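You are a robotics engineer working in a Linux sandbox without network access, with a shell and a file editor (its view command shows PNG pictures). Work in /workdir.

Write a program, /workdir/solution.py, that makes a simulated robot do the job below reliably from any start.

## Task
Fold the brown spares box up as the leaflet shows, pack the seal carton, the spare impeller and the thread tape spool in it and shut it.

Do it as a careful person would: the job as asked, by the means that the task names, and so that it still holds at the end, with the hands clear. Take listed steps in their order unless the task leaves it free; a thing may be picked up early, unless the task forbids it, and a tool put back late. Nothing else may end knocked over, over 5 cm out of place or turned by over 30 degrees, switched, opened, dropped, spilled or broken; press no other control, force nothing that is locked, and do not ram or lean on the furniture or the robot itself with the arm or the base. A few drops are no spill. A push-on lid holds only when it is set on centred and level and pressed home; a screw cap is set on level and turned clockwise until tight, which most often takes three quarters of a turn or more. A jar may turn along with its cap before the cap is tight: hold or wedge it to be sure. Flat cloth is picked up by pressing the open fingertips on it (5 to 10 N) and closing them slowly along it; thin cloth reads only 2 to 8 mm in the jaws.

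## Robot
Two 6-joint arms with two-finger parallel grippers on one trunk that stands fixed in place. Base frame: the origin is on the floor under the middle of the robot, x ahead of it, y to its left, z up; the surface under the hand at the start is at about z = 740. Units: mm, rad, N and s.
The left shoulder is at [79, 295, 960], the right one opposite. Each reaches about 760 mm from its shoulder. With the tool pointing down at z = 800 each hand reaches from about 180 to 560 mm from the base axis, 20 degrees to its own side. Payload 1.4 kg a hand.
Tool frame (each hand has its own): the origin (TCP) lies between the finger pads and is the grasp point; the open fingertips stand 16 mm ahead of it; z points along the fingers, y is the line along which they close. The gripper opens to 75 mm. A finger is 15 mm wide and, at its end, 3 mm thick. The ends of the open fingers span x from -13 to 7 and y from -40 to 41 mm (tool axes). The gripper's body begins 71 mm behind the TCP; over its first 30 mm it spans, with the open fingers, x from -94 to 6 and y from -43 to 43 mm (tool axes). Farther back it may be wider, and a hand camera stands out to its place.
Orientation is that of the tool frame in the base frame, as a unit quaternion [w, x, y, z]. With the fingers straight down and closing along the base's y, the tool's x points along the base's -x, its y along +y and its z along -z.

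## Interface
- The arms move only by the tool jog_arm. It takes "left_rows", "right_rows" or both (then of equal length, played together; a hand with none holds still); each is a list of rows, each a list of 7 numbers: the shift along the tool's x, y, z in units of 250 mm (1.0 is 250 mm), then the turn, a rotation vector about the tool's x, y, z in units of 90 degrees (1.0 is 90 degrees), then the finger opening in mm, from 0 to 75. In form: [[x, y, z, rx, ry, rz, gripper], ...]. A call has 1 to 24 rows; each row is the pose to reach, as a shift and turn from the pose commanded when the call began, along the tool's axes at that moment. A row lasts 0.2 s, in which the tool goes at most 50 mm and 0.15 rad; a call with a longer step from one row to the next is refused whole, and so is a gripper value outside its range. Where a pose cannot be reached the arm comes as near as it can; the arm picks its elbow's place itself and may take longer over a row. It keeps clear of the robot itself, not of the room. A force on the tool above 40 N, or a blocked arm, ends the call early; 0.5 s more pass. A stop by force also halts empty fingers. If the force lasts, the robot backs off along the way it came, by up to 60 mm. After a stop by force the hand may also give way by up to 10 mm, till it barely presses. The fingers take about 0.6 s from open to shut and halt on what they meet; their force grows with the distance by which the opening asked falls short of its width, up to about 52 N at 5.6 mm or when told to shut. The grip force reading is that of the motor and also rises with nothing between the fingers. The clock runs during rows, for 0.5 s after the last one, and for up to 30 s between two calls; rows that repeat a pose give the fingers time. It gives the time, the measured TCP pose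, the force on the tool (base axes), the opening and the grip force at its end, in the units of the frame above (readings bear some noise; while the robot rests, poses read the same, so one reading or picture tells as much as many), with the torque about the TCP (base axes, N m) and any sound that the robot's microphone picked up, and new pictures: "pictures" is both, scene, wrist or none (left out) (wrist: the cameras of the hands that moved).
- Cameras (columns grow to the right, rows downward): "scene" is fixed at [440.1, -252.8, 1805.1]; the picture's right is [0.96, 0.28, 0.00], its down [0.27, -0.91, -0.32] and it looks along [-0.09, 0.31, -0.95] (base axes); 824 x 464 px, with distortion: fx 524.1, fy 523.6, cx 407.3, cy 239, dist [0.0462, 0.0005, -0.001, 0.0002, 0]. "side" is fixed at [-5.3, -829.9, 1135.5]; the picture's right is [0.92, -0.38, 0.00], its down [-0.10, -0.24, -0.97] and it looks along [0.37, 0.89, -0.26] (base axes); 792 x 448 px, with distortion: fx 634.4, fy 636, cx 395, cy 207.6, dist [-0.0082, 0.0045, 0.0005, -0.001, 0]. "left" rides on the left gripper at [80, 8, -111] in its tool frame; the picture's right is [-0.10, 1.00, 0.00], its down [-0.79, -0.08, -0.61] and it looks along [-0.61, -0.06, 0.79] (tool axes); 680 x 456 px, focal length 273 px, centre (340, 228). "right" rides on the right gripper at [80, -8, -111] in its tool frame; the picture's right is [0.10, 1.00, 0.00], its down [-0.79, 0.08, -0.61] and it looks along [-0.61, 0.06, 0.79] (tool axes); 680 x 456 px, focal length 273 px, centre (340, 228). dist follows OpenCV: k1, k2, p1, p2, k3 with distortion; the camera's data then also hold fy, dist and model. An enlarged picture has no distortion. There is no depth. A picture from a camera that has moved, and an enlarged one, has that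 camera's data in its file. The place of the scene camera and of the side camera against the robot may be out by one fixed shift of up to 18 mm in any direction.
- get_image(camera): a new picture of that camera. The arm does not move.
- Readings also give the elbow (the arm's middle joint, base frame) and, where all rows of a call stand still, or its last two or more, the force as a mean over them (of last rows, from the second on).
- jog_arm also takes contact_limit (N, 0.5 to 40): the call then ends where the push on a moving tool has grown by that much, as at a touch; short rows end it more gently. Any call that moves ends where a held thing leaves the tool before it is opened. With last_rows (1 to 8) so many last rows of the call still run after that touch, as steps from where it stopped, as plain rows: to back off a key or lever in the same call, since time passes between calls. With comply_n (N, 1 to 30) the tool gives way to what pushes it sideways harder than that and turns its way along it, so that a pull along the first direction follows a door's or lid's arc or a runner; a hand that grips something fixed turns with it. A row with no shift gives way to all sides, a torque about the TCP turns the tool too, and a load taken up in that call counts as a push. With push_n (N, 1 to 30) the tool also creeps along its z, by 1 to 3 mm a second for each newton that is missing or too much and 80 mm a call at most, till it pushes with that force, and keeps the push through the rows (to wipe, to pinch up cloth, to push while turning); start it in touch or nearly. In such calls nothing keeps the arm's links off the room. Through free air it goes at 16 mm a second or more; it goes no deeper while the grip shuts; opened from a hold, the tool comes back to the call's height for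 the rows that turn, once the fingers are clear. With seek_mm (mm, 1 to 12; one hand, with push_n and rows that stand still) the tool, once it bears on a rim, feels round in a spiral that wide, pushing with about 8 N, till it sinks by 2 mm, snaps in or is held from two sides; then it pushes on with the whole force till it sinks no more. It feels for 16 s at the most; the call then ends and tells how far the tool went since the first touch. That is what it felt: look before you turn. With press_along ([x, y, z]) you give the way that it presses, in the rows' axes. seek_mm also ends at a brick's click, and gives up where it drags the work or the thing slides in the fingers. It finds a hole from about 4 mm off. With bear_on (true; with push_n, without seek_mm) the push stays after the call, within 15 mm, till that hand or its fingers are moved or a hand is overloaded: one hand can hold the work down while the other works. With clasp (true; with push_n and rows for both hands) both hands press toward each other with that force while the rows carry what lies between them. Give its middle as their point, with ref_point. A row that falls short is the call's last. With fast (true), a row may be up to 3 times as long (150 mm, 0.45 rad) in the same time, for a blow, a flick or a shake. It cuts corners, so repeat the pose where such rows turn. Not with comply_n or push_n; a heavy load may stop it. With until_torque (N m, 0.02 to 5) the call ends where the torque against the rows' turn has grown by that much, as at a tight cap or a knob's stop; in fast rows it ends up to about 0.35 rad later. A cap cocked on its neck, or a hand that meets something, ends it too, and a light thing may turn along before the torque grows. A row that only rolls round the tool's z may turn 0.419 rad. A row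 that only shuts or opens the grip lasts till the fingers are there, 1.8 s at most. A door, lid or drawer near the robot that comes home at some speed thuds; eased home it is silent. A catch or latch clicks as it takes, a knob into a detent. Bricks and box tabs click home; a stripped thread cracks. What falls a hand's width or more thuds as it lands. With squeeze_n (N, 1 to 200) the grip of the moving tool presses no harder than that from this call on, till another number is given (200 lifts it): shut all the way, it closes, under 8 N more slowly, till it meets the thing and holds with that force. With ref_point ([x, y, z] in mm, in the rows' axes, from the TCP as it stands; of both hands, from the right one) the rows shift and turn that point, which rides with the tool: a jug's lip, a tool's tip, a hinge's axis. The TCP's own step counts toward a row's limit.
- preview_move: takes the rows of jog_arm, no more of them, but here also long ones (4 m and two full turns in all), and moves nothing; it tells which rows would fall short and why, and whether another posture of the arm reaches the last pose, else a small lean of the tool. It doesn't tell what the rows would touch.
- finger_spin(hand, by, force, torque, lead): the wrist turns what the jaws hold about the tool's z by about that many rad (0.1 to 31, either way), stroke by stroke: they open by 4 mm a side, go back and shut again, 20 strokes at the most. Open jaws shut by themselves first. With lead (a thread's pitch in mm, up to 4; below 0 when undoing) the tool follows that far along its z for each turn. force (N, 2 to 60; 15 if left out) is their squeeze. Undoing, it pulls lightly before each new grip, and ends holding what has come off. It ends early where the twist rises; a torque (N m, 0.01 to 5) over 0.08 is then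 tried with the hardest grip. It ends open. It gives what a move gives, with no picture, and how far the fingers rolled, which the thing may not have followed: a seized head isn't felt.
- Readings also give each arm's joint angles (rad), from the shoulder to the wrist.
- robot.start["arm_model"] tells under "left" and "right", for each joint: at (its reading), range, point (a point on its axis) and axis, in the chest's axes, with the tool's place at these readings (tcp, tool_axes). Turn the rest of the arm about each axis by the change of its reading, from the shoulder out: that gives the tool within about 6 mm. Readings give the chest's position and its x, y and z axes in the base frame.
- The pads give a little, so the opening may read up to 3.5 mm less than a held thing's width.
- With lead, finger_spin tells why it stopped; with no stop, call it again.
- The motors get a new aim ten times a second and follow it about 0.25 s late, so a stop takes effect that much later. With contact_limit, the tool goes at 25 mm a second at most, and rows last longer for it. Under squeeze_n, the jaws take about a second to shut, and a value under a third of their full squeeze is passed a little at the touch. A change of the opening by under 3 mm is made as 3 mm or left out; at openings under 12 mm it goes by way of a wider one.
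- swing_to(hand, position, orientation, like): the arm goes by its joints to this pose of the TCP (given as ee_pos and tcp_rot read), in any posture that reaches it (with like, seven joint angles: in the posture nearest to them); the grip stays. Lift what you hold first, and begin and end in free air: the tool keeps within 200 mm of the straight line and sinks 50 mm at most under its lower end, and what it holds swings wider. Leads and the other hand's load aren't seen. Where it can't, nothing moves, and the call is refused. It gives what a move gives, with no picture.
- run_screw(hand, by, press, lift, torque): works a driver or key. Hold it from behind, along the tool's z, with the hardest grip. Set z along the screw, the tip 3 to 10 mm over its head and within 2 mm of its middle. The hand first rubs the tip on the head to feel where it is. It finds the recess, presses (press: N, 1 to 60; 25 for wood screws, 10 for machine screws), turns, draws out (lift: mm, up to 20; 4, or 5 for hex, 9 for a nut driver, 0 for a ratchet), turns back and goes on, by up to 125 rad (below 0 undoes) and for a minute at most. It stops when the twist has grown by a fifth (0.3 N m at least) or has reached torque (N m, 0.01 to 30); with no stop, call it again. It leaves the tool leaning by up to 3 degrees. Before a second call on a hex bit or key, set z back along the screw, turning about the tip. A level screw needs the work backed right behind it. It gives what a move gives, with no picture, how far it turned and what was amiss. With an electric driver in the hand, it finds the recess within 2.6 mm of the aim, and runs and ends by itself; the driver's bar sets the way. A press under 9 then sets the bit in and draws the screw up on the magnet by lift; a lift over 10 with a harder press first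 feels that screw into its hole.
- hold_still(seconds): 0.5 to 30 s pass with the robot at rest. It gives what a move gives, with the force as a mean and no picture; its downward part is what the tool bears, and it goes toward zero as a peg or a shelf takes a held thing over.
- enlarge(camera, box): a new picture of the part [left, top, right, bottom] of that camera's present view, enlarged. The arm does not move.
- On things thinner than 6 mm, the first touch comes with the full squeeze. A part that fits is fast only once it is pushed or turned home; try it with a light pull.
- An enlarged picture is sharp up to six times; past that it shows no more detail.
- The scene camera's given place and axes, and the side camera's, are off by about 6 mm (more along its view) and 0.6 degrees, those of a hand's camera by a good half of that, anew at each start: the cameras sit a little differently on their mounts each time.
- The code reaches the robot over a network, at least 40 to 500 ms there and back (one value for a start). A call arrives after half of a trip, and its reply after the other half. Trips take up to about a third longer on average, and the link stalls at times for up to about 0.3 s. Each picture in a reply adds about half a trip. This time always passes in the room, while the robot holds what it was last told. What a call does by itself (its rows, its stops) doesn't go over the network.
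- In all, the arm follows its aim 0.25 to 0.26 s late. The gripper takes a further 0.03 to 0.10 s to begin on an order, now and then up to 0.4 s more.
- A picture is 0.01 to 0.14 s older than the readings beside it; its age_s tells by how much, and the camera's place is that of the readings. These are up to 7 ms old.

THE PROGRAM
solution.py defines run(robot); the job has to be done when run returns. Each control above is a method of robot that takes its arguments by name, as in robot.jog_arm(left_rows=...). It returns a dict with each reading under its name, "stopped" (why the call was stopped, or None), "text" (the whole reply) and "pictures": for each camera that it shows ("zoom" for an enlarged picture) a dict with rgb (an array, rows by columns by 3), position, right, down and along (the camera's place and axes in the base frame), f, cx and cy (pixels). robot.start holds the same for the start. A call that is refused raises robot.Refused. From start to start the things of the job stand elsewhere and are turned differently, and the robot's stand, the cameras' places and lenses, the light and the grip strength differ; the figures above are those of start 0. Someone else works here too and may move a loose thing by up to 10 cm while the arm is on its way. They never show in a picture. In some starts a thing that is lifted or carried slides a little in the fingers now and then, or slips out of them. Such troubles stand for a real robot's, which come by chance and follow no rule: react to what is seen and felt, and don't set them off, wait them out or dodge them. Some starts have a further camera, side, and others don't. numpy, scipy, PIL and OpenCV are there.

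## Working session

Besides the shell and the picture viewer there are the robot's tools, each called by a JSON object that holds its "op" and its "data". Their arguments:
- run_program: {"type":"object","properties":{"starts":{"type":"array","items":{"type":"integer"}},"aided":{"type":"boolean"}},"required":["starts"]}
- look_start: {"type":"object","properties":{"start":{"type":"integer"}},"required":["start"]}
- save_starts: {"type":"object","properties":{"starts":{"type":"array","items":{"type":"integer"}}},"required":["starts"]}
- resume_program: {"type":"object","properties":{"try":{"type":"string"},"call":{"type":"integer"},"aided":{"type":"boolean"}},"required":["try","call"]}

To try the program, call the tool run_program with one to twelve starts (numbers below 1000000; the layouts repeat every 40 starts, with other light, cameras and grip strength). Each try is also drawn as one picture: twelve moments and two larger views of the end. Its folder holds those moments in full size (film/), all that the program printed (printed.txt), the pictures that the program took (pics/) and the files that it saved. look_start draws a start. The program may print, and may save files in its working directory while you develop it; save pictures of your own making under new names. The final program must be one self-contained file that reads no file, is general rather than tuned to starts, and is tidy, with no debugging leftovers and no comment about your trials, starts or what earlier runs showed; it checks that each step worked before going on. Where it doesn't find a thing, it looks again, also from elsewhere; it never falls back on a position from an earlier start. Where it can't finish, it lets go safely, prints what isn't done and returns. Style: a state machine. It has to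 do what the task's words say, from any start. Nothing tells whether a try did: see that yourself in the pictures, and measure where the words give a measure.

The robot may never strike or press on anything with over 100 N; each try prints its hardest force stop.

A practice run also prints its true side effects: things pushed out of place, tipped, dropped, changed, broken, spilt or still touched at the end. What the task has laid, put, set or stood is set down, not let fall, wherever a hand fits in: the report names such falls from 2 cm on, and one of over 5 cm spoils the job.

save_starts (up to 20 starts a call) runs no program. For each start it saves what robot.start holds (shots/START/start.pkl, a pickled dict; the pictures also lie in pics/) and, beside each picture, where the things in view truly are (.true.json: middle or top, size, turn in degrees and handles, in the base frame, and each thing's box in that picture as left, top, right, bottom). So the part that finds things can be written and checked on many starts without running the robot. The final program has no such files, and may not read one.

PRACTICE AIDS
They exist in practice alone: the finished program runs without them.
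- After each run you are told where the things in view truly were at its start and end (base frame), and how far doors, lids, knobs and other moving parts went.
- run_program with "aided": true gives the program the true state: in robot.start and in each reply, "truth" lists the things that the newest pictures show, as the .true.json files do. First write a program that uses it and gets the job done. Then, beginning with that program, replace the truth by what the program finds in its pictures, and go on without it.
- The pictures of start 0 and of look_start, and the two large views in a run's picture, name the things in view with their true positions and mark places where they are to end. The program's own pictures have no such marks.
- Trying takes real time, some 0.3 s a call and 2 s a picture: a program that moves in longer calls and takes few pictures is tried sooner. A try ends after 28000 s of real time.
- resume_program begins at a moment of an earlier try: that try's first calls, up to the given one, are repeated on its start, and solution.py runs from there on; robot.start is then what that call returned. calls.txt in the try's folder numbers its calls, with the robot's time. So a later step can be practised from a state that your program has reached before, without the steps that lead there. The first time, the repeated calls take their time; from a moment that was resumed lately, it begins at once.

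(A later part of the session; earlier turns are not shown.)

```bash
cd /workdir; sed -n 880,1202p job.py
```

```text
        wall, top = angles['F'], angles['T'] + .88 * angles['I']
        self.approach(hand, way.deep(wall, top, 80), 40)
        rig.move(hand, self.leg(way.deep(wall, top), step=10))
        rig.settle(hand)
        rig.move(hand, dict(grip=0, rows=7), squeeze_n=20)
        self.note(' deep', self.belief.box()[0].T @ (rig.tip(hand)[0] - self.leg(way.deep(wall, top))['tip']), hand=hand, truth=True)
        for a, b in ((0, .33), (.33, .66), (.66, 1)):
            legs = []
            for s in between(a, b, .05):
                w, t = wall + s * (way.LOW - wall), top + s * (way.TOP - top)
                legs.append(self.leg(way.deep(w, t), force=min(2 + 10 * s, 6) * self.belief.box()[0] @ (sin(w) * way.out - cos(w) * Z)))
            rig.move(hand, *legs)
            self.note(' top', w, t, self.belief.box()[0].T @ (rig.tip(hand)[0] - legs[-1]['tip']), hand=hand, truth=True)
        self.rig.dwell(10)
        self.note(' top', hand=hand, truth=True)
        rig.move(hand, self.leg(way.deep(25, 60), force=0 * Z, step=3), dict(grip=36, rows=4), self.leg(way.deep(25, 62, 80)), dict(grip=75, rows=2), squeeze_n=200)
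        self.measure(hand, F=23, T=52, I=20)
        self.note('SAVE')

    def tuck(self, hand, way):
        """Rolls the inner wall over and squeezes it against the front wall until its tabs click into their slots."""
        rig, self.rig.clicks = self.rig, 0
        self.approach(hand, way.behind(self.belief.angles()['F'], 10, 60), 75)
        wall, inward = self.belief.angles()['F'], self.belief.box()[0] @ Y
        rig.move(hand, self.leg(way.behind(wall, 10), step=10))
        rig.settle(hand, 2)
        rig.move(hand, self.leg(way.behind(wall), step=4), *[
            self.leg(way.behind(a), force=min(1 + (a - wall) / 15, way.TUCK[0, 3]) * (sin(max(a, 50)) * inward + cos(max(a, 50)) * Z))
            for a in between(wall, 90, 5)])
        self.note(' up', self.belief.box()[0].T @ (rig.tip(hand)[0] - self.leg(way.behind(90))['tip']), hand=hand, truth=True)
        for stage in zip(way.TUCK, way.TUCK[1:]):
            rig.move(hand, *[self.leg(way.astride(*k[:3]), grip=k[2], force=k[3] * inward - k[4] * Z) for k in filled_in(stage, 6)])
            self.note(' roll', stage[1], self.belief.box()[0].T @ (rig.tip(hand)[0] - self.leg(way.astride(*stage[1][:3]))['tip']), hand=hand, truth=True)
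        rig.dwell(8)
        self.note(' set', hand=hand, truth=True)
        self.note('SAVE')
        self.clamp(hand, way)

    def clamp(self, hand, way):
        rig = self.rig
        for height, gap, push in ((24, 30, 4), (19, 20, 6), (15, 14, 8), (12, 11, 8), (10, 8, 8), (10, 4, 8)):
            rig.move(hand, self.leg(way.astride(height, 0, max(gap, 8)), grip=gap, force=-push * Z, rows=4), dict(rows=2))
            self.note(' clamp', gap, hand=hand, truth=True)
            if rig.clicks > 1:
                break
        rig.move(hand, dict(force=0 * Z))
        locked = rig.clicks > 0
        rig.move(hand, self.leg(way.pose(-3.5, 9, 0), grip=40 if locked else 75, rows=5), self.leg(way.pose(-3.5, 80, 0), step=10), dict(grip=75, rows=2))
        self.measure(hand, 1 if locked else 8, way.outcomes[-5:], **way.LOCKED)

    def press_home(self, hand, way):
        """Presses on a wall that stands although its tabs have not clicked."""
        self.approach(hand, way.pose(-5, 90, 0), 0)
        self.rig.move(hand, self.leg(way.pose(-5, 66, 0), step=10))
        self.rig.settle(hand)
        self.rig.move(hand, self.leg(way.pose(-5, 58, 0), step=3), dict(force=-18 * Z), dict(force=0 * Z), self.leg(way.pose(-5, 90, 0), grip=75))
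        self.measure(hand, 3, way.outcomes[-3:], **way.LOCKED)

    def roll(self):
        hand, way, hold = self.prepare([Roll(side, lean) for side in (1, -1) for lean in (0, 10)], holds(('B', 100), ('lid', 150)))
        self.rig.park(hand)
        self.hold(other(hand), hold)
        if self.belief.angles()['T'] < 35 and self.belief.angles()['F'] < 40:
            self.raise_wall(hand, way)
        if self.belief.angles()['T'] < 35 and self.belief.angles()['F'] > 35:
            self.break_top(hand, way)
        if self.belief.angles()['T'] > 35 and self.belief.angles()['F'] < 75:
            self.tuck(hand, way)
        if self.belief.angles()['F'] > 75 and not self.rig.clicks:
            self.press_home(hand, way)
        self.let_go(other(hand), hold)

    def grasp_wall(self, hand, way):
        self.approach(hand, way.pose(45), way.GAP)
        self.rig.move(hand, self.leg(way.pose(), step=10), dict(grip=0, rows=5))
        if not 6 < self.rig.arms[hand].gap < 14:
            raise Trouble('the front wall is not between the fingers')
        self.rig.move(hand, self.leg(way.pose(), force=-5 * Z))

    def release_wall(self, hand, way):
        self.rig.move(hand, dict(force=0 * Z), dict(grip=26, rows=4), self.leg(way.pose(32), step=12))

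    def lift_lid(self):
        rig, angles = self.rig, self.belief.angles()
        hand, way, hold = self.prepare([Lift(name, angles, flip, lean) for name in ('LW', 'RW') for flip in (1, -1)
                                        for lean in (-35, -20, 0, 20, 35)], wall_grasps())
        self.rig.park(hand)
        self.grasp_wall(other(hand), hold)
        self.approach(hand, way.pose(40), way.GAP)
        way.angles, rest = self.belief.angles(), springs_back_to(way.TOP)
        rig.move(hand, self.leg(way.pose(), step=10), dict(grip=0, rows=5))
        if not self.has_card(hand):
            raise Trouble('the wing is not between the fingers')
        rig.move(hand, *[self.leg(way.pose(B=a, lid=0)) for a in between(way.angles['B'], way.TOP, 4)])
        self.rig.dwell(10)
        self.note(' lifted', hand=hand, truth=True)
        rig.move(hand, *[self.leg(way.pose(B=a, lid=0)) for a in between(way.TOP, rest, 4)])
        rig.move(hand, dict(grip=24, rows=4), self.leg(way.pose(40, B=rest)), dict(grip=75, rows=2))
        self.release_wall(other(hand), hold)
        self.measure(hand, B=rest, lid=0)

    def push_lid(self, hand, way, path):
        """Gives how far the fingertips end from where they should, in the box frame."""
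        Rb = self.belief.box()[0]
        for a, b in zip(path, path[1:]):
            steps = np.linspace(a, b, int(np.abs(np.subtract(b, a) / [5, 5, 5, 7]).max()) + 2)[1:]
            self.rig.move(hand, *[self.leg(way.at(*k), grip=k[3], force=1.2 * Rb @ turn(X, rad(k[0] + k[1]))[:, 2], point=way.rear * k[3] / 2 * Y)
                                  for k in steps])
            self.note(' lid', b, Rb.T @ (self.rig.tip(hand)[0] - self.leg(way.at(*b))['tip']), hand=hand, truth=True)
        return Rb.T @ (self.rig.tip(hand)[0] - self.leg(way.at(*path[-1]))['tip'])

    def push_lid_upright(self):
        """One hand holds the front wall while the other pushes the back wall and the lid up against the ears."""
        rig, angles = self.rig, self.belief.angles()
        hand, way, hold = self.prepare([Shut(angles, side, lean, u) for side in (1, -1) for u in (-25, 0, 25) for lean in (-12, 0, 12, 25)], wall_grasps())
        rig.park(hand)
        self.grasp_wall(other(hand), hold)
        self.approach(hand, way.at(*way.start, 70), 75)
        angles = self.belief.angles()
        start = np.array([angles['B'], angles['lid'], -35, 75])
        rig.move(hand, self.leg(way.at(*start - [3, 0, 0, 0]), step=10))
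        self.push_lid(hand, way, [start, *way.RAISE[1:]])
        rig.dwell(5)
        return hand, way, hold

    def raise_back_wall(self):
        hand, way, hold = self.push_lid_upright()
        rest = (44, 0, -35, 75)
        self.push_lid(hand, way, [*way.RAISE[:0:-1], rest])
        self.rig.move(hand, self.leg(way.at(*rest, 70), force=0 * Z, step=10))
        self.release_wall(other(hand), hold)
        self.measure(hand, B=48, lid=0)

    def pack(self, part):
        rig, scout, carrier = self.rig, self.scout, self.carrier

        def takes(hand, lean):
            return carrier.takes(hand, part, part.place, [lean], carrier.trees(hand, part))

        others = cKDTree(np.vstack([[0, 0, 1e3]] + [p.points(p.spot) - BENCH * Z for p in scout.parts if p.spot is not None]))
        hands = {lean: [hand for hand in HANDS if takes(hand, lean)] for lean in (0, 15, 24)}
        ways = [Put(part, direction, lean, hands[lean], others) for lean in hands if hands[lean]
                for direction in range(0, 360, 15 if part.is_round else 180)]
        ways = [way for way in ways if way.fits]
        if not ways:
            return carrier.move_aside(part) or carrier.pull(part)
        hand, way, _ = self.prepare(ways)
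        place, take = part.place, next(iter(takes(hand, way.take.lean)), None)
        if take is None:
            return None
        carrier.pick(hand, part, take)
        try:
            self.approach(hand, way.pose(way.ABOVE), 0)
        except Trouble:
            carrier.set_down(hand, part, take, place)
            raise
        carrier.still_holds(hand, part)
        rig.move(hand, self.leg(way.pose(way.ABOVE - 6)), self.leg(way.pose(30), step=8))
        rig.settle(hand)
        rig.move(hand, self.leg(way.pose(8), step=6), self.leg(way.pose(-1), step=3))
        self.note(' put', way.spot, hand=hand, truth=True)
        carrier.release(hand, way.gap, way.ABOVE)
        rig.move(hand, dict(grip=75, rows=2))
        part.spot = way.spot
        if part not in scout.spot_parts(rig.glance(hand)):
            scout.put_down(part, None)
        self.note(' packed', part.spot)

    def shut(self):
        rig = self.rig
        hand, way, hold = self.push_lid_upright()
        self.push_lid(hand, way, way.CLOSE[:4])
        self.release_wall(other(hand), hold)
        rig.park(other(hand))
        if self.push_lid(hand, way, way.CLOSE[3:6])[2] > 6:
            self.push_lid(hand, way, way.CLOSE[5:2:-1])
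            raise Trouble('the flap does not go in')
        if self.push_lid(hand, way, way.CLOSE[5:])[2] > 8:
            raise Trouble('the lid does not go down')
        rig.move(hand, self.leg(way.at(*way.CLOSE[-1]), force=-8 * Z))
        rig.dwell(15)
        rig.move(hand, dict(force=0 * Z, rows=3), self.leg(way.at(*way.CLOSE[-1], 12), step=2), self.leg(way.at(*way.CLOSE[-1], 70), grip=75, step=6))
        self.measure(hand, 3, way.outcomes[-2:-1], **way.SHUT)


# ---------------------------------------------------------------- the state machine

class State(Enum):
    SURVEY = 'finding the blank and the parts'
    SIDES = 'standing the sides up'
    BACK_EARS = 'turning the back ears in'
    FRONT_EARS = 'turning the front ears in'
    FRONT_WALL = 'rolling the front wall over the ears'
    WINGS = 'folding the wings and the flap'
    BACK_WALL = 'raising the back wall'
    PACK = 'packing the parts'
    SHUT = 'shutting the lid'
    RECOVER = 'letting go and looking anew'
    DONE = 'done'


class Job:
    """Each state checks whether its step is done and passes on, or else has a go at it and stays."""

    GOES = 14       # in any one state

    def __init__(self, robot):
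        self.rig = Rig(robot)
        self.belief, self.scout = self.rig.belief, Scout(self.rig)
        self.folder = Folder(self.rig, self.scout)
        self.state = self.interrupted = State.SURVEY
        self.goes = Counter()

    def run(self):
        while self.state is not State.DONE:
            self.goes[self.state] += 1
            if self.goes[self.state] > self.GOES * (2 if self.state is State.RECOVER else 1):
                return self.give_up()
            try:
                self.state = getattr(self, self.state.name.lower())()
            except (Trouble, self.rig.robot.Refused) as trouble:
                print(f'While {self.state.value}: {trouble}.')
                if self.state is not State.RECOVER:
                    self.interrupted = self.state
                    self.folder.planner.note_failure()
                self.state = State.RECOVER
        print('The box is folded, packed and shut.')

    def short_of(self, **angles):
        return [name for name, angle in angles.items() if self.belief.angles()[name] < angle]

    def survey(self):
        self.scout.survey()
        return State.SIDES

    def sides(self):
        names = self.short_of(L=83, R=83)
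        if not names:
            return State.BACK_EARS
        self.folder.stand(names)
        return State.SIDES

    def back_ears(self):
        names = self.short_of(LB=76, RB=76)
        if not names:
            return State.FRONT_EARS
        self.folder.turn_an_ear(names)
        return State.BACK_EARS

    def front_ears(self):
        names = self.short_of(LF=76, RF=76)
        if not names:
            return State.FRONT_WALL
        if len(names) == 2 and self.short_of(I=14):     # later the ears would be in the hand's way
            self.folder.lift_inner_wall()
        else:
            self.folder.turn_an_ear(names)
        return State.FRONT_EARS

    def front_wall(self):
        if self.rig.clicks and not self.short_of(F=82):
            self.belief.expect(.5, **Roll.LOCKED, L=89.7, R=89.7, LF=89.6, RF=89.6)
            return State.WINGS
        self.folder.roll()
        return State.FRONT_WALL

    def wings(self):
        names = self.short_of(LW=82, RW=82, flap=62)
        if not names:
            return State.BACK_WALL
        self.folder.stand(names)
        return State.WINGS

    def back_wall(self):
        if self.short_of(B=14):
            self.folder.lift_lid()
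        elif self.short_of(B=36):
            self.folder.raise_back_wall()
        else:
            return State.PACK
        return State.BACK_WALL

    def pack(self):
        for part in self.scout.parts:
            self.scout.locate(part)
            if part.spot is None:
                self.folder.pack(part)
                return State.PACK
        return State.SHUT

    def shut(self):
        if any(part.spot is None for part in self.scout.parts):
            return State.PACK
        if self.short_of(B=83, lid=86):
            self.folder.shut()
            return State.SHUT
        for hand in HANDS:
            self.rig.park(hand)
        return State.DONE

    def let_go(self):
        last = self.rig.last_moved
        for hand in (last, other(last)):
            self.rig.back_off(hand)
        for hand in (last, other(last)):
            self.rig.park(hand)

    def recover(self):
        self.let_go()
        if self.interrupted is not State.SURVEY:
            self.scout.look_round(self.folder.outcomes)
        return self.interrupted

    def give_up(self):
        with suppress(Trouble, self.rig.robot.Refused):
            self.let_go()
        steps = list(State)[:-2]
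        first = steps.index(self.interrupted if self.state is State.RECOVER else self.state)
        print('Not done:', '; '.join(state.value for state in steps[first:]))


def run(robot):
    Job(robot).run()
```

```bash
cd /workdir; sed -n 328,542p core.py; cat jd.py dev.py
```

```text
        smooth = cv2.GaussianBlur(self.rgb.astype('f4'), (0, 0), 0.8)
        self.brown = smooth[..., 0] - smooth[..., 2]
        tint = np.log(smooth + 6)
        self.red, self.light, self.blue = tint[..., 0] - tint[..., 1], tint[..., 1], tint[..., 2] - tint[..., 1]
        self.card = np.where(self.red < .45, np.clip((self.red - self.blue - .26) / .08, -1, 1), -1)
        self.hidden = np.zeros(self.rgb.shape[:2], 'u1')

    def pixels(self, points, place, axes):
        d = (points - place) @ axes.T
        ab = d[..., :2] / np.maximum(d[..., 2:], 1)
        if self.lens is not None:
            k, r2, a, b = self.lens, (ab ** 2).sum(-1, keepdims=True), ab[..., :1], ab[..., 1:]
            ab = ab * (1 + k[0] * r2 + k[1] * r2 * r2) + np.concatenate(
                [2 * k[2] * a * b + k[3] * (r2 + 2 * a * a), k[2] * (r2 + 2 * b * b) + 2 * k[3] * a * b], -1)
        return ab * self.focal + self.centre

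    def hide(self, points, place, axes, radius):
        """Marks what balls about these points cover."""
        depth = (points - place) @ axes[2]
        near = depth > 20
        for (u, v), d in zip(self.pixels(points[near], place, axes).clip(-9e3, 9e3), depth[near]):
            cv2.circle(self.hidden, (int(u), int(v)), int(self.focal[0] * radius / d) + 2, 1, -1)

    def hide_hull(self, points, place, axes):
        hull = cv2.convexHull(self.pixels(points, place, axes).clip(-3e3, 3e3).astype('i4'))
        cv2.fillConvexPoly(self.hidden, hull, 1)
        cv2.polylines(self.hidden, [hull], True, 1, 12)

    def on_plane(self, pixels, height, place, axes):
        """Where the rays through these pixels meet a level plane."""
        ab = (np.asarray(pixels, float) - self.centre) / self.focal
        if self.lens is not None:
            ab = ab / (1 + self.lens[0] * (ab ** 2).sum(-1, keepdims=True) / (1 + 2 * self.lens[0] * (ab ** 2).sum(-1, keepdims=True)))
        rays = ab @ axes[:2] + axes[2]
        return place + rays * (height - place[2]) / np.minimum(rays[..., 2:], -1e-3)

    def match(self, evidence, inside, outside, near, reach, steps, place, axes):
        """The place (x, y, yaw) within reach of `near` at which points inside and outside a thing best suit a picture of evidence."""
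        evidence = np.pad(np.where(self.hidden, 0, evidence), 1)
        points, signs = np.vstack([inside, outside]), np.r_[np.ones(len(inside)), -np.ones(len(outside))]
        for step in steps:
            shifts = np.stack(np.meshgrid(*[np.arange(-r, r + 1, step) for r in reach[:2]], 0), -1).reshape(-1, 1, 3) + [*near[:2], BENCH]
            yaws, scores = near[2] + np.arange(-reach[2], reach[2] + 1e-3, step / 150), []
            for yaw in yaws:
                u, v = np.clip(self.pixels(points @ turn(Z, yaw).T + shifts, place, axes) + 1.5, 0, np.array(evidence.shape[::-1]) - 1).astype(int).T
                scores.append(signs @ evidence[v, u] / len(signs))
            i, j = np.unravel_index(np.argmax(scores), np.shape(scores))
            near, reach = np.array([*shifts[j, 0, :2], yaws[i]]), (step, step, step / 150)
        return near

    def seek(self, pixels, normals, reach):
        """How far along each normal the card ends, and how sharply."""
        steps = np.arange(-reach - 2, reach + 3)
        where = (pixels[:, None] + steps[None, :, None] * normals[:, None]).transpose(2, 0, 1)[::-1]
        along = (normals * [1, -1]).T[:, :, None]
        brown = np.mean([map_coordinates(self.brown, where + k * along, order=1, mode='nearest') for k in (-4, -2, 0, 2, 4)], 0)
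        fall = brown[:, :-2] - brown[:, 2:]
        fall[map_coordinates(self.hidden, where, order=0, mode='nearest')[:, 1:-1] > 0] = 0
        beyond = np.mean([map_coordinates(self.card, where + k * normals.T[::-1, :, None], order=1, mode='nearest') for k in (3, 5, 7)], 0)
        steps = steps[1:-1]
        best = (fall * np.interp(beyond[:, 1:-1], [0, .9], [1, .2]) * np.exp(-.35 * (steps / reach) ** 2))[:, 1:-1].argmax(1) + 1
        a, b, c = (fall[np.arange(len(fall)), best + k] for k in (-1, 0, 1))
        return steps[best] + np.clip(.5 * (a - c) / np.minimum(a - 2 * b + c, -1e-6), -.5, .5), b

    def finger_apex(self, near):
        """The end of the dark finger that is expected at this pixel, or None."""
        x, y = int(near[0]) - 25, int(near[1]) - 20
        patch = cv2.GaussianBlur(self.rgb[y:y + 60, x:x + 50].astype('f4'), (0, 0), .6)
        patch = cv2.resize(patch, None, fx=4, fy=4, interpolation=cv2.INTER_CUBIC).max(2)
        dark, bright = np.percentile(patch[-40:], 15), np.percentile(patch[:60], 30)
        mask = cv2.morphologyEx((patch < (dark + bright) / 2).astype('u1'), cv2.MORPH_OPEN, np.ones((7, 7)))
        count, labels, stats, _ = cv2.connectedComponentsWithStats(mask)
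        if count < 2 or bright < 1.5 * dark:
            return None
        rows, columns = np.nonzero(labels == 1 + np.argmax(stats[1:, 4]))
        top = rows.min()
        if top < 6:
            return None
        return np.array([x + (columns[rows < top + 8].mean() + .5) / 4 - 1, y + (top + .5) / 4 - 1])


class Belief:
    """A Kalman filter for the joints' offsets, the cameras' mounts, the box's place and its creases' angles."""

    OFFSET = {'left': slice(0, 6), 'right': slice(6, 12)}
    PLAY = {'left': slice(12, 18), 'right': slice(18, 24)}
    MOUNT = {'left': slice(24, 30), 'right': slice(30, 36), 'scene': slice(36, 42)}
    BOX = slice(42, 45)
    CREASE = {name: 45 + i for i, name in enumerate(NAMES[1:])}
    SLACK = np.r_[[.008] * 12, [0] * 12, [1.5, 1.5, 1.5, .004, .004, .004] * 3, 4, 4, .015, [2] * 14]    # for doubt in the model
    CREEP = np.r_[[0] * 45, [.5] * 14]
    APEXES = np.array([[5.7, -39.55, 16.5], [5.7, 39.55, 16.5]])

    def __init__(self):
        offsets, mount = rad([1.2, 1.2, 1.2, 2.2, 2, 2.2]), [3, 3, 4.5, .007, .007, .007]
        self.x = np.zeros(59)
        self.P = np.diag(np.r_[offsets, offsets, [1e-4] * 12, mount, mount, [12, 12, 14, .011, .011, .011],
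                               [300, 300, 3], [.1] * 14] ** 2)

    def renew(self, index, value, spread):
        """Forgets what was known about some entries."""
        self.x[index] = value
        self.P[index, :] = 0
        self.P[:, index] = 0
        index = np.arange(len(self.x))[index]
        self.P[index, index] = np.square(spread)

    def expect(self, spread=8, **angles):
        for name, angle in angles.items():
            self.renew(self.CREASE[name], angle, spread)

    def box_nudged(self, shift=6, angle=2):
        self.P[self.BOX, self.BOX] += np.diag([shift, shift, rad(angle)]) ** 2

    def offsets(self, hand, x=None):
        x = self.x if x is None else x
        return x[self.OFFSET[hand]] + x[self.PLAY[hand]]

    def box(self, x=None):
        bx, by, yaw = (self.x if x is None else x)[self.BOX]
        return turn(Z, yaw), np.array([bx, by, BENCH])

    def angles(self, x=None):
        x = self.x if x is None else x
        return {name: x[i] for name, i in self.CREASE.items()}

    def spread(self, name):
        return np.sqrt(self.P[self.CREASE[name], self.CREASE[name]])

    def camera(self, view, x=None):
        """The true place and axes of a view's camera."""
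        x = self.x if x is None else x
        mount = x[self.MOUNT[view.camera]]
        if view.camera == 'scene':
            return view.place + mount[:3], view.axes @ exp_rot(mount[3:]).T
        p, R = view.chain.links(view.q + self.offsets(view.camera, x))[:2]
        return p + R @ (view.mount + mount[:3]), view.mount_axes @ (R @ exp_rot(mount[3:])).T

    def jacobian(self, measure, x, entries):
        base, J = measure(x), None
        for i in entries:
            moved = x.copy()
            step = 1e-3 * np.sqrt(self.P[i, i]) + 1e-7
            moved[i] += step
            J = np.zeros((len(base), len(x))) if J is None else J
            J[:, i] = (measure(moved) - base) / step
        return base, J

    def posterior(self, J, weights, P):
        return np.linalg.solve(np.eye(len(P)) + P @ (J.T * weights) @ J, P)

    def update(self, measure, seen, noise, entries, gate=4):
        """Takes in a measurement unless it is too unlikely."""
        base, J = self.jacobian(measure, self.x, entries)
        error = seen - base
        if error @ np.linalg.solve(J @ self.P @ J.T + noise ** 2 * np.eye(len(error)), error) > gate ** 2:
            return False
        self.P = self.posterior(J, noise ** -2, self.P)
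        self.x = self.x + self.P @ J.T @ error / noise ** 2
        return True

    def see_fingers(self, view):
        """The open fingertips show how the camera sits on the hand."""
        index = self.MOUNT[view.camera]

        def measure(x):
            return view.pixels(self.APEXES, view.mount + x[index][:3], view.mount_axes @ exp_rot(x[index][3:]).T).ravel()

        seen = [view.finger_apex(near) for near in measure(self.x).reshape(2, 2)]
        return all(s is not None for s in seen) and self.update(
            measure, np.ravel(seen), 0.8, range(index.start, index.stop))

    def rim_pixels(self, view, x, panel, points):
        Rb, tb = self.box(x)
        poses = list(panel_poses(self.angles(x)).values())
        R, t = np.array([p[0] for p in poses])[panel], np.array([p[1] for p in poses])[panel]
        return view.pixels((np.einsum('nij,nj->ni', R, points) + t) @ Rb.T + tb, *self.camera(view, x))

    def silhouette(self, view, x):
        """Rim points at which the card should stand against something else, with their picture normals."""
        (Rb, tb), (place, axes), poses = self.box(x), self.camera(view, x), panel_poses(self.angles(x))
        eye, panel = Rb.T @ (place - tb), RIM[:, 0].astype(int)
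        R, t = (np.array([p[k] for p in poses.values()])[panel] for k in (0, 1))
        out, up = np.einsum('nij,nj->ni', R[:, :, :2], RIM[:, 3:]), R[:, :, 2]
        rays = np.einsum('nij,nj->ni', R[:, :, :2], RIM[:, 1:3]) + t + up * CARD / 2 - eye
        face = np.where((rays * out).sum(1) * (rays * up).sum(1) < 0, 1, -1)[:, None]
        points, rays = np.c_[RIM[:, 1:3], (1 + face) * CARD / 2], rays + face * up * CARD / 2
        across, depth = np.cross(rays, np.cross(out, up)), rays @ Rb.T @ axes[2]
        across *= (np.sign((across * (out + face * up)).sum(1)) * np.maximum(depth / view.focal[0], .6)
                   / (np.linalg.norm(across, axis=1) + 1e-9))[:, None]
        pixels, beside = (view.pixels((eye + r) @ Rb.T + tb, place, axes) for r in (rays, rays + across))
        along = view.pixels((eye + rays + np.cross(out, up)) @ Rb.T + tb, place, axes) - pixels
        normals = along[:, ::-1] * [1, -1] / (np.linalg.norm(along, axis=1, keepdims=True) + 1e-9)
        normals *= np.sign((normals * (beside - pixels)).sum(1))[:, None]
        keep = (depth > 30) & (np.linalg.norm(along, axis=1) * depth > .3 * view.focal[0]) & (pixels > 6).all(1) & (pixels < np.array(view.hidden.shape[::-1]) - 7).all(1)
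        keep[keep] = view.hidden[tuple(pixels[keep].astype(int).T[::-1])] == 0
        for k, wanted in ((-2, panel), (2.5, -1), (5, -1)):
            keep[keep] = first_hit(poses, eye, (rays + k * across)[keep]) == np.broadcast_to(wanted, keep.shape)[keep]
        return panel[keep], points[keep], pixels[keep], normals[keep]

    def see_box(self, view):
        """Fits the card's outline to a picture; gives the share of the outline that was found."""
        parts = [self.MOUNT[view.camera], self.BOX]
        if view.camera in HANDS:
            parts += [self.OFFSET[view.camera], self.PLAY[view.camera]]
        entries = [i for s in parts for i in range(s.start, s.stop)] + list(self.CREASE.values())
        x, widest, loose = self.x, None, self.P + np.diag(self.SLACK ** 2)
        for reach in (40, 25, 14, 8, 5, 3, 3):
            panel, points, pixels, normals = self.silhouette(view, x)
            if len(panel) < 15:
                return 0
            J = self.jacobian(lambda y: (self.rim_pixels(view, y, panel, points) * normals).sum(1), x, entries)[1]
            widest = widest or max(8, 3 * np.sqrt(np.percentile((J @ loose * J).sum(1), 90)))
            reach = int(min(reach, widest))
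            shift, sharp = view.seek(pixels, normals, reach)
import sys; sys.path.insert(0,'/workdir')
from dev import *
import job,time
from job import *
def hook(J,d):
    def note(*a,hand=None,truth=False):
        if a==('SAVE',):
            if DUMP[0]: d.save(); print('SAVE',J.rig.robot.n)
            return
        t=' '.join(str(round(x,2) if isinstance(x,float) else x) for x in a)
        d.say(t,hand) if truth and d.aided else print(t)
    Folder.note=Carrier.note=staticmethod(note)
def start(robot,name=None,aided=True,dump=True):
    """name: pickle file of a saved Job"""
    DUMP[0]=dump and type(robot).__name__!='Fake'
    if name is None: J=Job(Count(robot)); extra=None
    else:
        J,n,extra=pickle.load(open(name if '/' in name else glob.glob(f'/workdir/runs/{name[:3]}_start{name.split("_")[1]}/s{name.split("_")[2]}.pkl')[0],'rb')); J.rig.robot=Count(robot,n)
        if type(robot).__name__=='Fake':
            for h,a in J.rig.arms.items(): robot.cmd[h]=a.command; robot.q[h]=a.q; robot.g[h]=a.gap
    for k in('chosen','failed'): J.folder.planner.__dict__.setdefault(k,[])
    d=Dev(J.rig,aided and 'truth' in robot.start); hook(J,d)
    if extra: d.ang={**extra[0],**d.ang}; d.th={**extra[1],**d.th}; d.said=extra[2]
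    def save():
        r=J.rig; rob=r.robot; r.robot=None; r.reply={k:v for k,v in r.reply.items() if k!='pictures'}; p=J.folder.planner; keep=p.field,p.things; p.field=p.things=p.grid=None
        pickle.dump((J,rob.n,(d.ang,d.th,d.said)),open(f's{rob.n}.pkl','wb')); r.robot=rob; p.field,p.things=keep
    for st in State:
        def wrap(fn,st=st):
            def g(self):
                b=self.belief.x[Belief.BOX]; print(f'== {st.name} call {self.rig.robot.n} t={self.rig.reply["time"]:.0f} box ({b[0]:.0f},{b[1]:.0f},{deg(b[2]):.0f})')
                if DUMP[0]: self.goes[st]-=1; save(); self.goes[st]+=1
                if STOP[0] and STOP[0](self): raise Halt
                return fn(self)
            g.orig=fn; return g
        k=st.name.lower()
        if hasattr(Job,k): fn=getattr(Job,k); setattr(Job,k,wrap(getattr(fn,'orig',fn)))
    d.save=save
    return J,d
STOP=[None]
class Halt(Exception): pass
def go(J):
    try: J.run()
    except Halt: print('halted')
from core import *
import pickle,glob
np.set_printoptions(precision=1,suppress=True,linewidth=200)
SH={'left side':'L','right side':'R','front wall':'F','wall top':'T','inner wall':'I','back wall':'B','lid':'lid','lid flap':'flap','left front ear':'LF','right front ear':'RF','left back ear':'LB','right back ear':'RB','left lid wing':'LW','right lid wing':'RW'}
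def things(r):
    t=r['truth']; t=t['things'] if isinstance(t,dict) else t
    return {x['name']:x for x in t}
class Dev:
    """truth helpers"""
    def __init__(s,rig,aided=True): s.rig=rig; s.ang={}; s.said={}; s.n=0; s.th={}; s.cams={}; s.aided=aided
    def upd(s):
        for cam in('scene','side'):
            try: r=s.rig.robot.get_image(camera=cam)
            except Exception: continue
            s.cams[cam]=r['pictures'][cam]; d=things(r); s.th.update(d)
            for n,x in d.items():
                if 'now' in x and n[17:] in SH: s.ang[SH[n[17:]]]=round(x['now'],1)
    def loc(s,p): Rb,tb=s.rig.belief.box(); return Rb.T@(p-tb)
    def say(s,t,h=None,pic=None):
        s.upd(); Rb,tb=s.rig.belief.box()
        for n in('seal carton','spare impeller','thread tape spool'):
            if n in s.th and n in t: x=s.th[n]; t+=f" true {x['centre']} yaw {x['yaw']} tilt {x['tilt']} inbox {s.loc(np.array(x['centre']))}"
        ch={k:v for k,v in s.ang.items() if abs(v-s.said.get(k,0))>.9}; s.said.update(ch); b=s.th['brown spares box']; Rb=s.rig.belief.box()[0]
        a=s.rig.arms.get(h); snd=[l for l in s.rig.reply['text'].split('\n') if 'sound' in l or 'heard' in l]
        print(t,ch,[int(x) for x in b['centre'][:2]],b['yaw'],*(['tilt',b['tilt'],b['centre'][2]] if b['tilt'] else []),*([f"{s.loc(s.rig.tip(h)[0])} F{Rb.T@a.felt} g{a.gap}/{a.squeeze}"] if h else []),*([f'hold {s.rig.arms[other(h)].felt[2]}'] if h and s.rig.arms[other(h)].force.any() else []))
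        if pic: s.pic(*pic)
    def pic(s,at=(0,0,30),half=130,cam='side'):
        Rb,tb=s.rig.belief.box(); P=s.cams[cam]; d=Rb@np.array(at,float)+tb-P['position']; z=d@P['along']; u=P['cx']+P['f']*(d@P['right'])/z; v=P['cy']+P['f']*(d@P['down'])/z
        w=half*P['f']/z; H,W=P['rgb'].shape[:2]; hh=w*H/W; u=np.clip(u,w,W-w); v=np.clip(v,hh,H-hh)
        r=s.rig.robot.enlarge(camera=cam,box=[int(u-w),int(v-hh),int(u+w),int(v+hh)]); cv2.imwrite(f'e{s.n:02d}_{cam}.png',r['pictures']['zoom']['rgb'][...,::-1]); s.n+=1
    def fit(s,v=None):
        v=v or s.rig.last_view; im=np.clip(v.rgb[...,::-1]*(110/v.rgb.mean())**.7,0,255).astype('u1'); im[v.hidden>0]//=2
        if hasattr(v,'fit'):
            for u,g in zip(*v.fit[1:]): cv2.circle(im,tuple(u.round().astype(int).tolist()),1,(0,255,255) if g else (0,0,255),-1)
        cv2.imwrite(f'e{s.n:02d}_fit.png',im); s.n+=1
    def seed(s):
        b=s.th['brown spares box']; B=s.rig.belief; B.renew(B.BOX,[*b['centre'][:2],rad(b['yaw'])],[2,2,.01]); B.expect(.5,**s.ang)
        for n in('seal carton','spare impeller','thread tape spool'):
            if n in s.th: s.rig.obstacles[n]=shell([-28,-28,-12],[28,28,12])+s.th[n]['centre']
    def leaflet(s,c,yaw): P=shell([-210,-96,-133],[210,96,133],8); P=np.array([(x,-96+192*t,-133+266*t) for x in range(-210,211,14) for t in np.linspace(0,1,24)]); s.rig.obstacles['leaflet']=P@turn(Z,rad(yaw)).T+c
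    def save(s,name):
        r=s.rig; print('SAVE',name,'call',r.robot.n); rob=r.robot; r.robot=None; lv=r.__dict__.pop('last_view',None); rp=r.reply; r.reply={k:v for k,v in rp.items() if k!='pictures'}
        pickle.dump((r,rob.n,s.ang,s.th,s.said),open(f'/workdir/state/{name}.pkl','wb')); r.robot=rob; r.last_view=lv
class Count:
    def __init__(s,robot,n=0): s.robot=robot; s.n=n; s.start=robot.start; s.Refused=robot.Refused
    def __getattr__(s,k):
        f=getattr(s.robot,k)
        def g(**kw):
            s.n+=1; r=f(**kw)
            odd=[l for l in r.get('text','').split('\n') if l and not l.startswith(('left_','right_','chest','time','left joints','right joints'))] if k not in('get_image','enlarge') and type(s.robot).__name__!='Fake' else []
            if odd: print('  #',s.n,' | '.join(odd)[:260])
            return r
        return g
_see=Belief.see_box; _n=[0]
def see_box(self,view,*a,**k):
    before=pickle.dumps(self); f=_see(self,view,*a,**k)
    if DUMP[0] and getattr(view,'dumped',0)==0:
        view.dumped=1; v=object.__new__(View); v.__dict__={k:x for k,x in view.__dict__.items() if k not in('brown','red','light','blue','card','fit')}
        if f<.9: pickle.dump((before,v,f),open(f'look{_n[0]:03d}{"" if f else "X"}.pkl','wb')); print(f'  (look{_n[0]:03d} {view.camera} {f:.2f})')
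        _n[0]+=1
    return f
DUMP=[False]; Belief.see_box=see_box
def load_look(fn):
    b,v,f=pickle.load(open(fn,'rb')); w=View(dict(rgb=v.rgb,right=v.axes[0],down=v.axes[1],along=v.axes[2],position=v.place,f=1,cx=0,cy=0),v.camera); w.__dict__.update(v.__dict__); remask(w); return pickle.loads(b),w,f
def draw(v):
    im=np.clip(v.rgb[...,::-1]*(110/v.rgb.mean())**.7,0,255).astype('u1'); im[v.hidden>0]//=2
    if hasattr(v,'fit'):
        for u,g in zip(*v.fit[1:]): cv2.circle(im,tuple(u.round().astype(int).tolist()),1,(0,255,255) if g else (0,0,255),-1)
    return im

def remask(v,gap=None):
    pass

_settle=Rig.settle
def settle(self,hand,*a,**k):
    arm=self.arms[hand]; n=self.robot.n; e=lambda: self.tip(hand)[0]-arm.chain.tip(self.aim(hand))[0]
    e0=e(); _settle(self,hand,*a,**k)
    if DUMP[0] and np.linalg.norm(e())>1.6: print('  settle',e0,'->',e(),self.robot.n-n,'calls; trim',arm.trim*1e3)
Rig.settle=settle
```

```bash
cd /workdir; cat sv.py; cat dry.py mont.py; ls start0/pics
```

```text
from itertools import islice
from core import *

# ---------------------------------------------------------------- the bench, the leaflet and the parts

BENCH_SIZE = 620, 1192
LEAFLET = np.array([(x, 192 * t, 265 * t) for x in range(-210, 211, 14) for t in np.linspace(0, 1, 24)])


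def bench_colour(view, belief):
    """Redness, blueness and brightness of the bench round the box."""
    ring = np.array([(r * np.cos(a), r * np.sin(a), 0) for r in (190, 240, 290) for a in np.arange(0, 6.28, .05)]) + belief.box()[1]
    u, v = np.clip(view.pixels(ring, *belief.camera(view)), 0, np.array(view.red.shape[::-1]) - 1).astype(int).T
    colours = np.c_[view.red[v, u], view.blue[v, u], view.light[v, u]][(view.hidden[v, u] == 0) & (view.card[v, u] < 0)]
    greenest = np.argsort(colours[:, 0] + colours[:, 1])
    return np.median(colours[greenest[:len(greenest) // 2]], 0)


def find_bench(view, belief, colour):
    """The least and the greatest x and y of the bench's free top."""
    xs, ys = np.arange(40, 800, 4.), np.arange(-800, 960, 4.)
    ground = np.stack(np.meshgrid(xs, ys, BENCH, indexing='ij'), -1)[:, :, 0]
    alike = (np.hypot(view.red - colour[0], view.blue - colour[1]) < .065) & (abs(view.light - colour[2]) < .6)
    evidence = np.where((view.card > 0) | (view.hidden > 0), 0, 2. * alike - 1)
    evidence = map_coordinates(evidence, view.pixels(ground, *belief.camera(view)).transpose(2, 0, 1)[::-1], order=0)
    front = np.argmax(np.cumsum(evidence[xs < 450][::-1, abs(ys - 50) < 400].mean(1))[::-1])
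    length, rim = BENCH_SIZE[1] // 4, -np.ones(10)
    fit = np.convolve(np.minimum(evidence[front + 8:front + 110].mean(0), .1), np.r_[2 * rim, np.ones(length), 2 * rim], 'valid')
    corner = np.array([xs[front], ys[np.argmax(fit) + len(rim)]])
    return np.array([corner, corner + BENCH_SIZE])


def find_leaflet(view, belief, colour):
    """Points on the leaflet, which leans back from its foot."""
    evidence = np.clip((view.light - colour[2] + 3 * (view.red - colour[0]) - .27) / .1, -1, 1) * (view.card < 0)
    rim = [(x, 192 * t, 265 * t) for x in (-232, 232) for t in np.linspace(0, 1, 12)] + [(x, -20, 0) for x in range(-210, 211, 14)]
    place = view.match(evidence, LEAFLET[::7], rim, np.array([640, 150, -np.pi / 2]), (200, 360, rad(48)), (20, 5), *belief.camera(view))
    return LEAFLET @ turn(Z, place[2]).T + [*place[:2], BENCH]


def circle(radius, height):
    return [(radius * np.cos(a), radius * np.sin(a), height) for a in np.arange(20) * np.pi / 10]


class Part:
    """A thing to be packed. The jaws close along its y; its place is its x, y and yaw."""

    name, corners, slot, is_round = '', None, None, True

    def __init__(self):
        self.place, self.moved_aside = None, False
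        self.spot = None        # its place in the box frame, once it is packed
        self.corners = np.array(self.corners, float)
        self.width, self.height = np.ptp(self.corners[:, 1:], axis=0)
        footprint = fill(outline_of(self.corners)[:, :2], 6)
        self.body = np.vstack([np.insert(footprint, 2, z, axis=1) for z in np.linspace(0, self.height, 4)])

    def coloured(self, view):
        """Where a picture has this part's colours."""
        raise NotImplementedError

    def points(self, place, shape=None):
        return (self.body if shape is None else shape) @ turn(Z, place[2]).T + [*place[:2], BENCH + CARD * (self.spot is not None)]

    def find(self, view, camera, bounds):
        """The part's place in a picture, or None."""
        mask = self.coloured(view) & (view.hidden == 0)
        against = np.where(mask | (view.hidden > 0), 0, np.where(view.card > 0, .3, 1)).astype('f4')
        _, labels, stats, middles = cv2.connectedComponentsWithStats(cv2.morphologyEx(mask.astype('u1'), cv2.MORPH_CLOSE, np.ones((3, 3))))
        best = .55, None
        for label in 1 + np.flatnonzero(stats[1:, 4] > 40):
            place = np.array([*view.on_plane(middles[label], BENCH + self.height / 2, *camera)[:2], 0])
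            if (place[:2] > bounds[0] - 20).all() and (place[:2] < bounds[1] + 20).all():
                best = max(best, self.fit(view, camera, (mask & (labels == label)) - against, place), key=lambda entry: entry[0])
        return best[1]

    def fit(self, view, camera, evidence, place):
        """Lays the part's outline over a patch of its colour; gives how well they agree, and the place."""
        def outline(place):
            return cv2.convexHull(view.pixels(self.points(place, self.corners), *camera).astype('f4'))[:, 0]

        hull = outline(place)
        size = np.ptp(hull, axis=0).max()
        if not (.25 < (evidence > 0).sum() / (cv2.contourArea(hull) + 1) < 1.6 and size < 300):
            return 0, place
        scale, corner = 60 / size, hull.mean(0) - size
        patch = cv2.warpAffine(evidence, np.c_[scale * np.eye(2), -scale * corner], (120, 120))

        def inside(place):
            return cv2.fillConvexPoly(np.zeros((120, 120), 'u1'), np.round((outline(place) - corner) * scale * 16).astype('i4'), 1, shift=4) > 0

        def best_of(places):
            return max(places, key=lambda place: patch[inside(place)].sum())

        moves = np.eye(3)[:2] if self.is_round else np.diag([1, 1, .04])
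        for step in (6, 4, 3, 2, 2, 1, 1, .5, .5):
            if step > 2 and not self.is_round:
                place = best_of([place + yaw * Z for yaw in rad(np.arange(-90, 90, 10))])
            for move in moves:
                place = best_of([place + k * step * move for k in (0, -1, 1, -2, 2)])
        covered = inside(place)
        hits, misses, spilt = patch[covered].clip(0).sum(), -patch[covered].clip(None, 0).sum(), patch[~covered].clip(0).sum()
        return hits / (hits + misses + spilt + 1) * (hits > .4 * covered.sum()), place


class Carton(Part):
    name, slot, is_round = 'seal carton', (-56, 2), False
    corners = list(product((-20, 20), (-27.5, 27.5), (0, 24)))

    def coloured(self, view):
        return (view.blue > .12) & (view.blue - view.red > .24)


class Impeller(Part):
    name, slot = 'spare impeller', (-5, 28)
    corners = circle(26, 0) + circle(25, 11) + circle(7, 22)

    def coloured(self, view):
        return view.red > .42


class Spool(Part):
    name, slot = 'thread tape spool', (49, -16)
    corners = circle(27, 0) + circle(27, 18)

    def coloured(self, view):
        around = cv2.morphologyEx(view.light, cv2.MORPH_OPEN, np.ones((21, 21) if view.camera == 'scene' else (71, 71)))
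        white = (view.light > np.maximum(around + .33, np.median(view.light[view.hidden == 0]) + .27)) & (abs(view.red - view.blue) < .27)
        return white | (view.red < -.33) & (view.blue < -.17)


class Scout:
    """Finds the bench and what is on it."""

    def __init__(self, rig):
        self.rig, self.belief = rig, rig.belief
        self.bench, self.parts = None, [Impeller(), Carton(), Spool()]

    def survey(self):
        for hand in HANDS:
            self.rig.park(hand)
        view = self.rig.overview()
        self.belief.x[Belief.BOX] = 440, 100, 0
        if not self.belief.find_box(view, (220, 360, np.pi), (20, 8, 3)):
            raise Trouble('the blank is not to be seen')
        self.map_bench(view)
        for hand in HANDS:      # the hands' cameras also tell how the scene camera is off
            any(self.belief.explain([glance]) > .8 for glance in self.box_views(hand))
            self.rig.park(hand)
        self.belief.see_box(view)
        self.map_bench(view)
        for part in self.parts:
            self.locate(part)

    def map_bench(self, view):
        colour = bench_colour(view, self.belief)
        leaflet = self.rig.obstacles['leaflet'] = find_leaflet(view, self.belief, colour)
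        view.hide(leaflet[::3], *self.belief.camera(view), 20)
        self.bench = find_bench(view, self.belief, colour)
        walls = shell([*self.bench[0] - 20, BENCH], [*self.bench[1] + 10, BENCH + 360], 14)
        self.rig.obstacles['walls'] = walls[(walls[:, :2] > self.bench[1] + 9).any(1)]
        self.spot_parts(view)

    def spot_parts(self, view):
        """Notes the places of those parts that a picture shows, and gives these parts."""
        camera, (R, t), seen = self.belief.camera(view), self.belief.box(), []
        view.hide(self.rig.obstacles['leaflet'][::3], *camera, 12)
        for part in self.parts:
            place = part.find(view, camera, self.bench)
            if place is None:
                continue
            if part.place is not None:      # of the yaws that look alike, the nearest
                place[2] = part.place[2] + (not part.is_round) * ((place[2] - part.place[2] + np.pi / 2) % np.pi - np.pi / 2)
            spot = np.array([*(place[:2] - t[:2]) @ R[:2, :2], place[2] - self.belief.x[Belief.BOX][2]])
            packed = self.belief.angles()['F'] > 80 and (abs(spot[:2]) < (80, 60)).all()
            if view.camera in HANDS or not (packed and part.spot is not None and np.linalg.norm(spot[:2] - part.spot[:2]) < 12):
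                self.put_down(part, place, spot if packed else None)
            seen.append(part)
        return seen

    def put_down(self, part, place, spot=None):
        """Notes where a part lies: on the bench, in the box, or, with no place, nowhere that is known."""
        part.place, part.spot = place, spot
        self.rig.obstacles.pop(part.name, None)
        if place is not None and spot is None:
            self.rig.obstacles[part.name] = part.points(place)

    def viewpoints(self, hand, target):
        """Takes a hand to one pose after the other from which its camera sees a point of the bench."""
        chain = self.rig.arms[hand].chain
        self.rig.park(other(hand))
        for swerve, back, up in ((0, 130, 130), (40, 130, 150), (-40, 130, 150), (0, 220, 200), (0, 60, 230)):
            away = (chain.foot - target) * [1, 1, 0]
            back, away = max(back, np.linalg.norm(away) - 430), turn(Z, rad(swerve)) @ unit(away)
            tip, R = (target + back * away) * [1, 1, 0] + (BENCH + up) * Z, upright(away, np.clip((back - 130) / 8, 0, 20))
            q = chain.solve(tip, R, .05)
            if q is not None and self.rig.clearance(hand, q, 75, self.rig.surroundings(hand)) > 30:
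                with suppress(Trouble):
                    self.rig.travel(hand, tip, R, 75)
                    yield self.rig.glance(hand)

    def nearer_hand(self, point):
        return min(HANDS, key=lambda hand: np.linalg.norm(self.rig.arms[hand].chain.foot - point))

    def box_views(self, hand):
        R, t = self.belief.box()
        return self.viewpoints(hand, t + 30 * R[:, 1])

    def look_round(self, outcomes):
        """Finds the box and the angles of its creases anew, from above and from both sides."""
        bent = {name: angle for name, angle in self.belief.angles().items() if abs(angle) > 8 or any(name in known for known in outcomes)}
        guesses, views = [{**bent, **outcome} for outcome in ({}, *outcomes)], [self.rig.overview()]
        self.belief.box_nudged()
        self.belief.explain(views, guesses)
        for hand in HANDS:
            views += islice(self.box_views(hand), 1)
        self.belief.box_nudged(2, 1)
        if self.belief.explain(views, guesses, 1) < .5:
            raise Trouble('the box is not to be made out')

    def locate(self, part):
        """Searches the bench and the box for a part whose place is not known."""
        if part.place is not None:
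            return
        for hand in HANDS:
            self.rig.park(hand)
        if part in self.spot_parts(self.rig.overview()):
            return
        targets = [self.belief.box()[1]] + [np.array([*self.bench[0] + (x, y), BENCH]) for y in (160, 420, 700, 980) for x in (130, 380)]
        for count, target in product((1, 3), targets):
            if any(part in self.spot_parts(view) for view in islice(self.viewpoints(self.nearer_hand(target), target), count)):
                return
        raise Trouble(f'the {part.name} is not to be seen')
"""python dry.py layout [v]: whole job with a fake robot (no vision, no physics)"""
import sys,pickle,json,runpy,os,io,contextlib,glob,time
from jd import *
class Fake:
    class Refused(Exception): pass
    def __init__(s,n):
        s.start=pickle.load(open(f'/workdir/shots/{n}/start.pkl','rb')); s.start['stopped']=None; s.T={}
        for fn in glob.glob(f'/workdir/shots/{n}/pics/*.true.json'): s.T.update({t['name']:t for t in json.load(open(fn))['things']})
        s.k={h:Chain(s.start,h) for h in HANDS}; s.q={h:s.k[h].q0.copy() for h in s.k}; s.cmd={h:s.k[h].links(s.q[h])[:2] for h in s.k}; s.g={h:75 for h in s.k}; s.n=0; s.least=8
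    def rep(s):
        r=dict(s.start); s.n+=1; r['text']='heard: click, click'
        for h in s.k:
            p,R=s.k[h].links(s.q[h])[:2]; r[h+'_ee_pos']=p; r[h+'_tcp_rot']=np.roll(Rotation.from_matrix(R).as_quat(),1); r[h+'_joint angles']=np.insert(s.q[h],2,0); r[h+'_finger_gap']=s.g[h]
        return r
    def jog_arm(s,**k):
        for h in s.k:
            p0,R0=s.cmd[h]; prev=np.zeros(7)
            for r in k.get(h+'_rows',[]):
                r=np.array(r)
                assert np.linalg.norm(r[:3]-prev[:3])*250<50 and np.linalg.norm(log_rot(exp_rot(r[3:6]*np.pi/2)@exp_rot(prev[3:6]*np.pi/2).T))<.15, ('step',h,r-prev)
                prev=r; s.cmd[h]=p,R=(p0+R0@r[:3]*250,R0@exp_rot(r[3:6]*np.pi/2)); q=s.k[h].solve(p+16*R[:,2],R,-.03)
                if q is None: raise Trouble(f'FAKE reach {h} {p}')
                s.q[h]=q; s.g[h]=max(r[6],s.least)
        return s.rep()
    def __getattr__(s,n): return lambda **k: s.rep()
def patch(F,n):
    Rig.glance=Rig.overview=lambda *a:None; Belief.explain=lambda *a:1; Folder.has_card=lambda *a:True; Rig.settle=lambda *a:None
    def survey(s):
        r=s.rig; b=F.T['brown spares box']; r.belief.x[Belief.BOX]=[*b['centre'][:2],rad(b['yaw'])]
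        for h in HANDS: r.park(h)
        v=r.view(F.start['pictures']['scene'],'scene'); s.map_bench(v); e,L=pickle.load(open('/workdir/state/env.pkl','rb'))[n]; s.bench[:,0]=e,e+620
        for p in s.parts: t=F.T[p.name]; s.put_down(p,np.array([*t['centre'][:2],rad(t['yaw']-90)]))
        for h in HANDS: list(islice(s.box_views(h),1)) or print('no viewpoint',h); r.park(h)
    Scout.survey=survey
    def spot(s,view):
        for p in s.parts:
            if p.spot is not None: p.place=np.zeros(3)
            if p.place is None and hasattr(p,'pulled'): s.put_down(p,p.pulled); del p.pulled
        return s.parts
    Scout.spot_parts=spot
    pick,rel,pull=getattr(Carrier,'_o',None) or (Carrier.pick,Carrier.release,Carrier.pull); Carrier._o=pick,rel,pull
    def p2(s,h,part,take): F.least=np.ptp(part.corners@heading(take.direction+90)); pick(s,h,part,take)
    def r2(s,*a): F.least=8; rel(s,*a)
    def u2(s,part): part.pulled=part.place+80*unit([*(60,-300)-part.place[:2],0]); pull(s,part)
    Carrier.pick,Carrier.release,Carrier.pull=p2,r2,u2
def one(n,verbose=False):
    F=Fake(n); patch(F,n); f=io.StringIO(); t=time.time(); log=[]
    J,d=start(F,aided=False); J.GOES=8
    def note(*a,**k):
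        if a[0]=='plan': log.append(a[2][0].split()[-1][:4]+'.'+a[1][0])
        if a[0]=='slide': log.append(f'>{"S" if a[2][0]=="base" else ""}({a[3][0]:.0f},{a[3][1]:.0f},{a[4]%360:.0f})')
        if a[0] in('aside',' pulled'): log.append(a[0].strip().upper())
        print(*a)
    Folder.note=Carrier.note=staticmethod(note); STOP[0]=lambda J:J.state is State.RECOVER
    with contextlib.redirect_stdout(sys.stdout if verbose else f): go(J)
    return f"{n} {' '.join(log)} {[l for l in f.getvalue().splitlines() if l.startswith(('While','Not','no '))]} {F.n}c {time.time()-t:.0f}s"
if __name__=='__main__':
    if 'v' in sys.argv: print(one(int(sys.argv[1]),True))
    else:
        from multiprocessing import Pool
        with Pool(2,maxtasksperchild=1) as p:
            for l in p.imap(one,map(int,sys.argv[1:])): print(l,flush=True)
import sys,glob,cv2,numpy as np
d=sorted(glob.glob('runs/*'))[-1] if sys.argv[1]=='-' else glob.glob('runs/'+sys.argv[1]+'*')[0]
cols=int(sys.argv[2]); W=1560//cols; ims=[]
for pat in sys.argv[3:]:
    for f in sorted(glob.glob(d+'/'+pat+'.png')):
        i=cv2.imread(f); i=cv2.resize(i,(W,int(W*.57)),interpolation=cv2.INTER_AREA)
        i=np.clip(i*(110/max(60,i.mean()))**.7,0,255).astype('u1')
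        cv2.putText(i,f.split('/')[-1][:-4],(3,14),0,.5,(0,255,255)); ims.append(i)
while len(ims)%cols: ims.append(0*ims[0])
cv2.imwrite('m.png',np.vstack([np.hstack(ims[i:i+cols]) for i in range(0,len(ims),cols)]))
000_left.json
000_left.png
000_right.json
000_right.png
000_scene.json
000_scene.png
000_side.json
000_side.png
```

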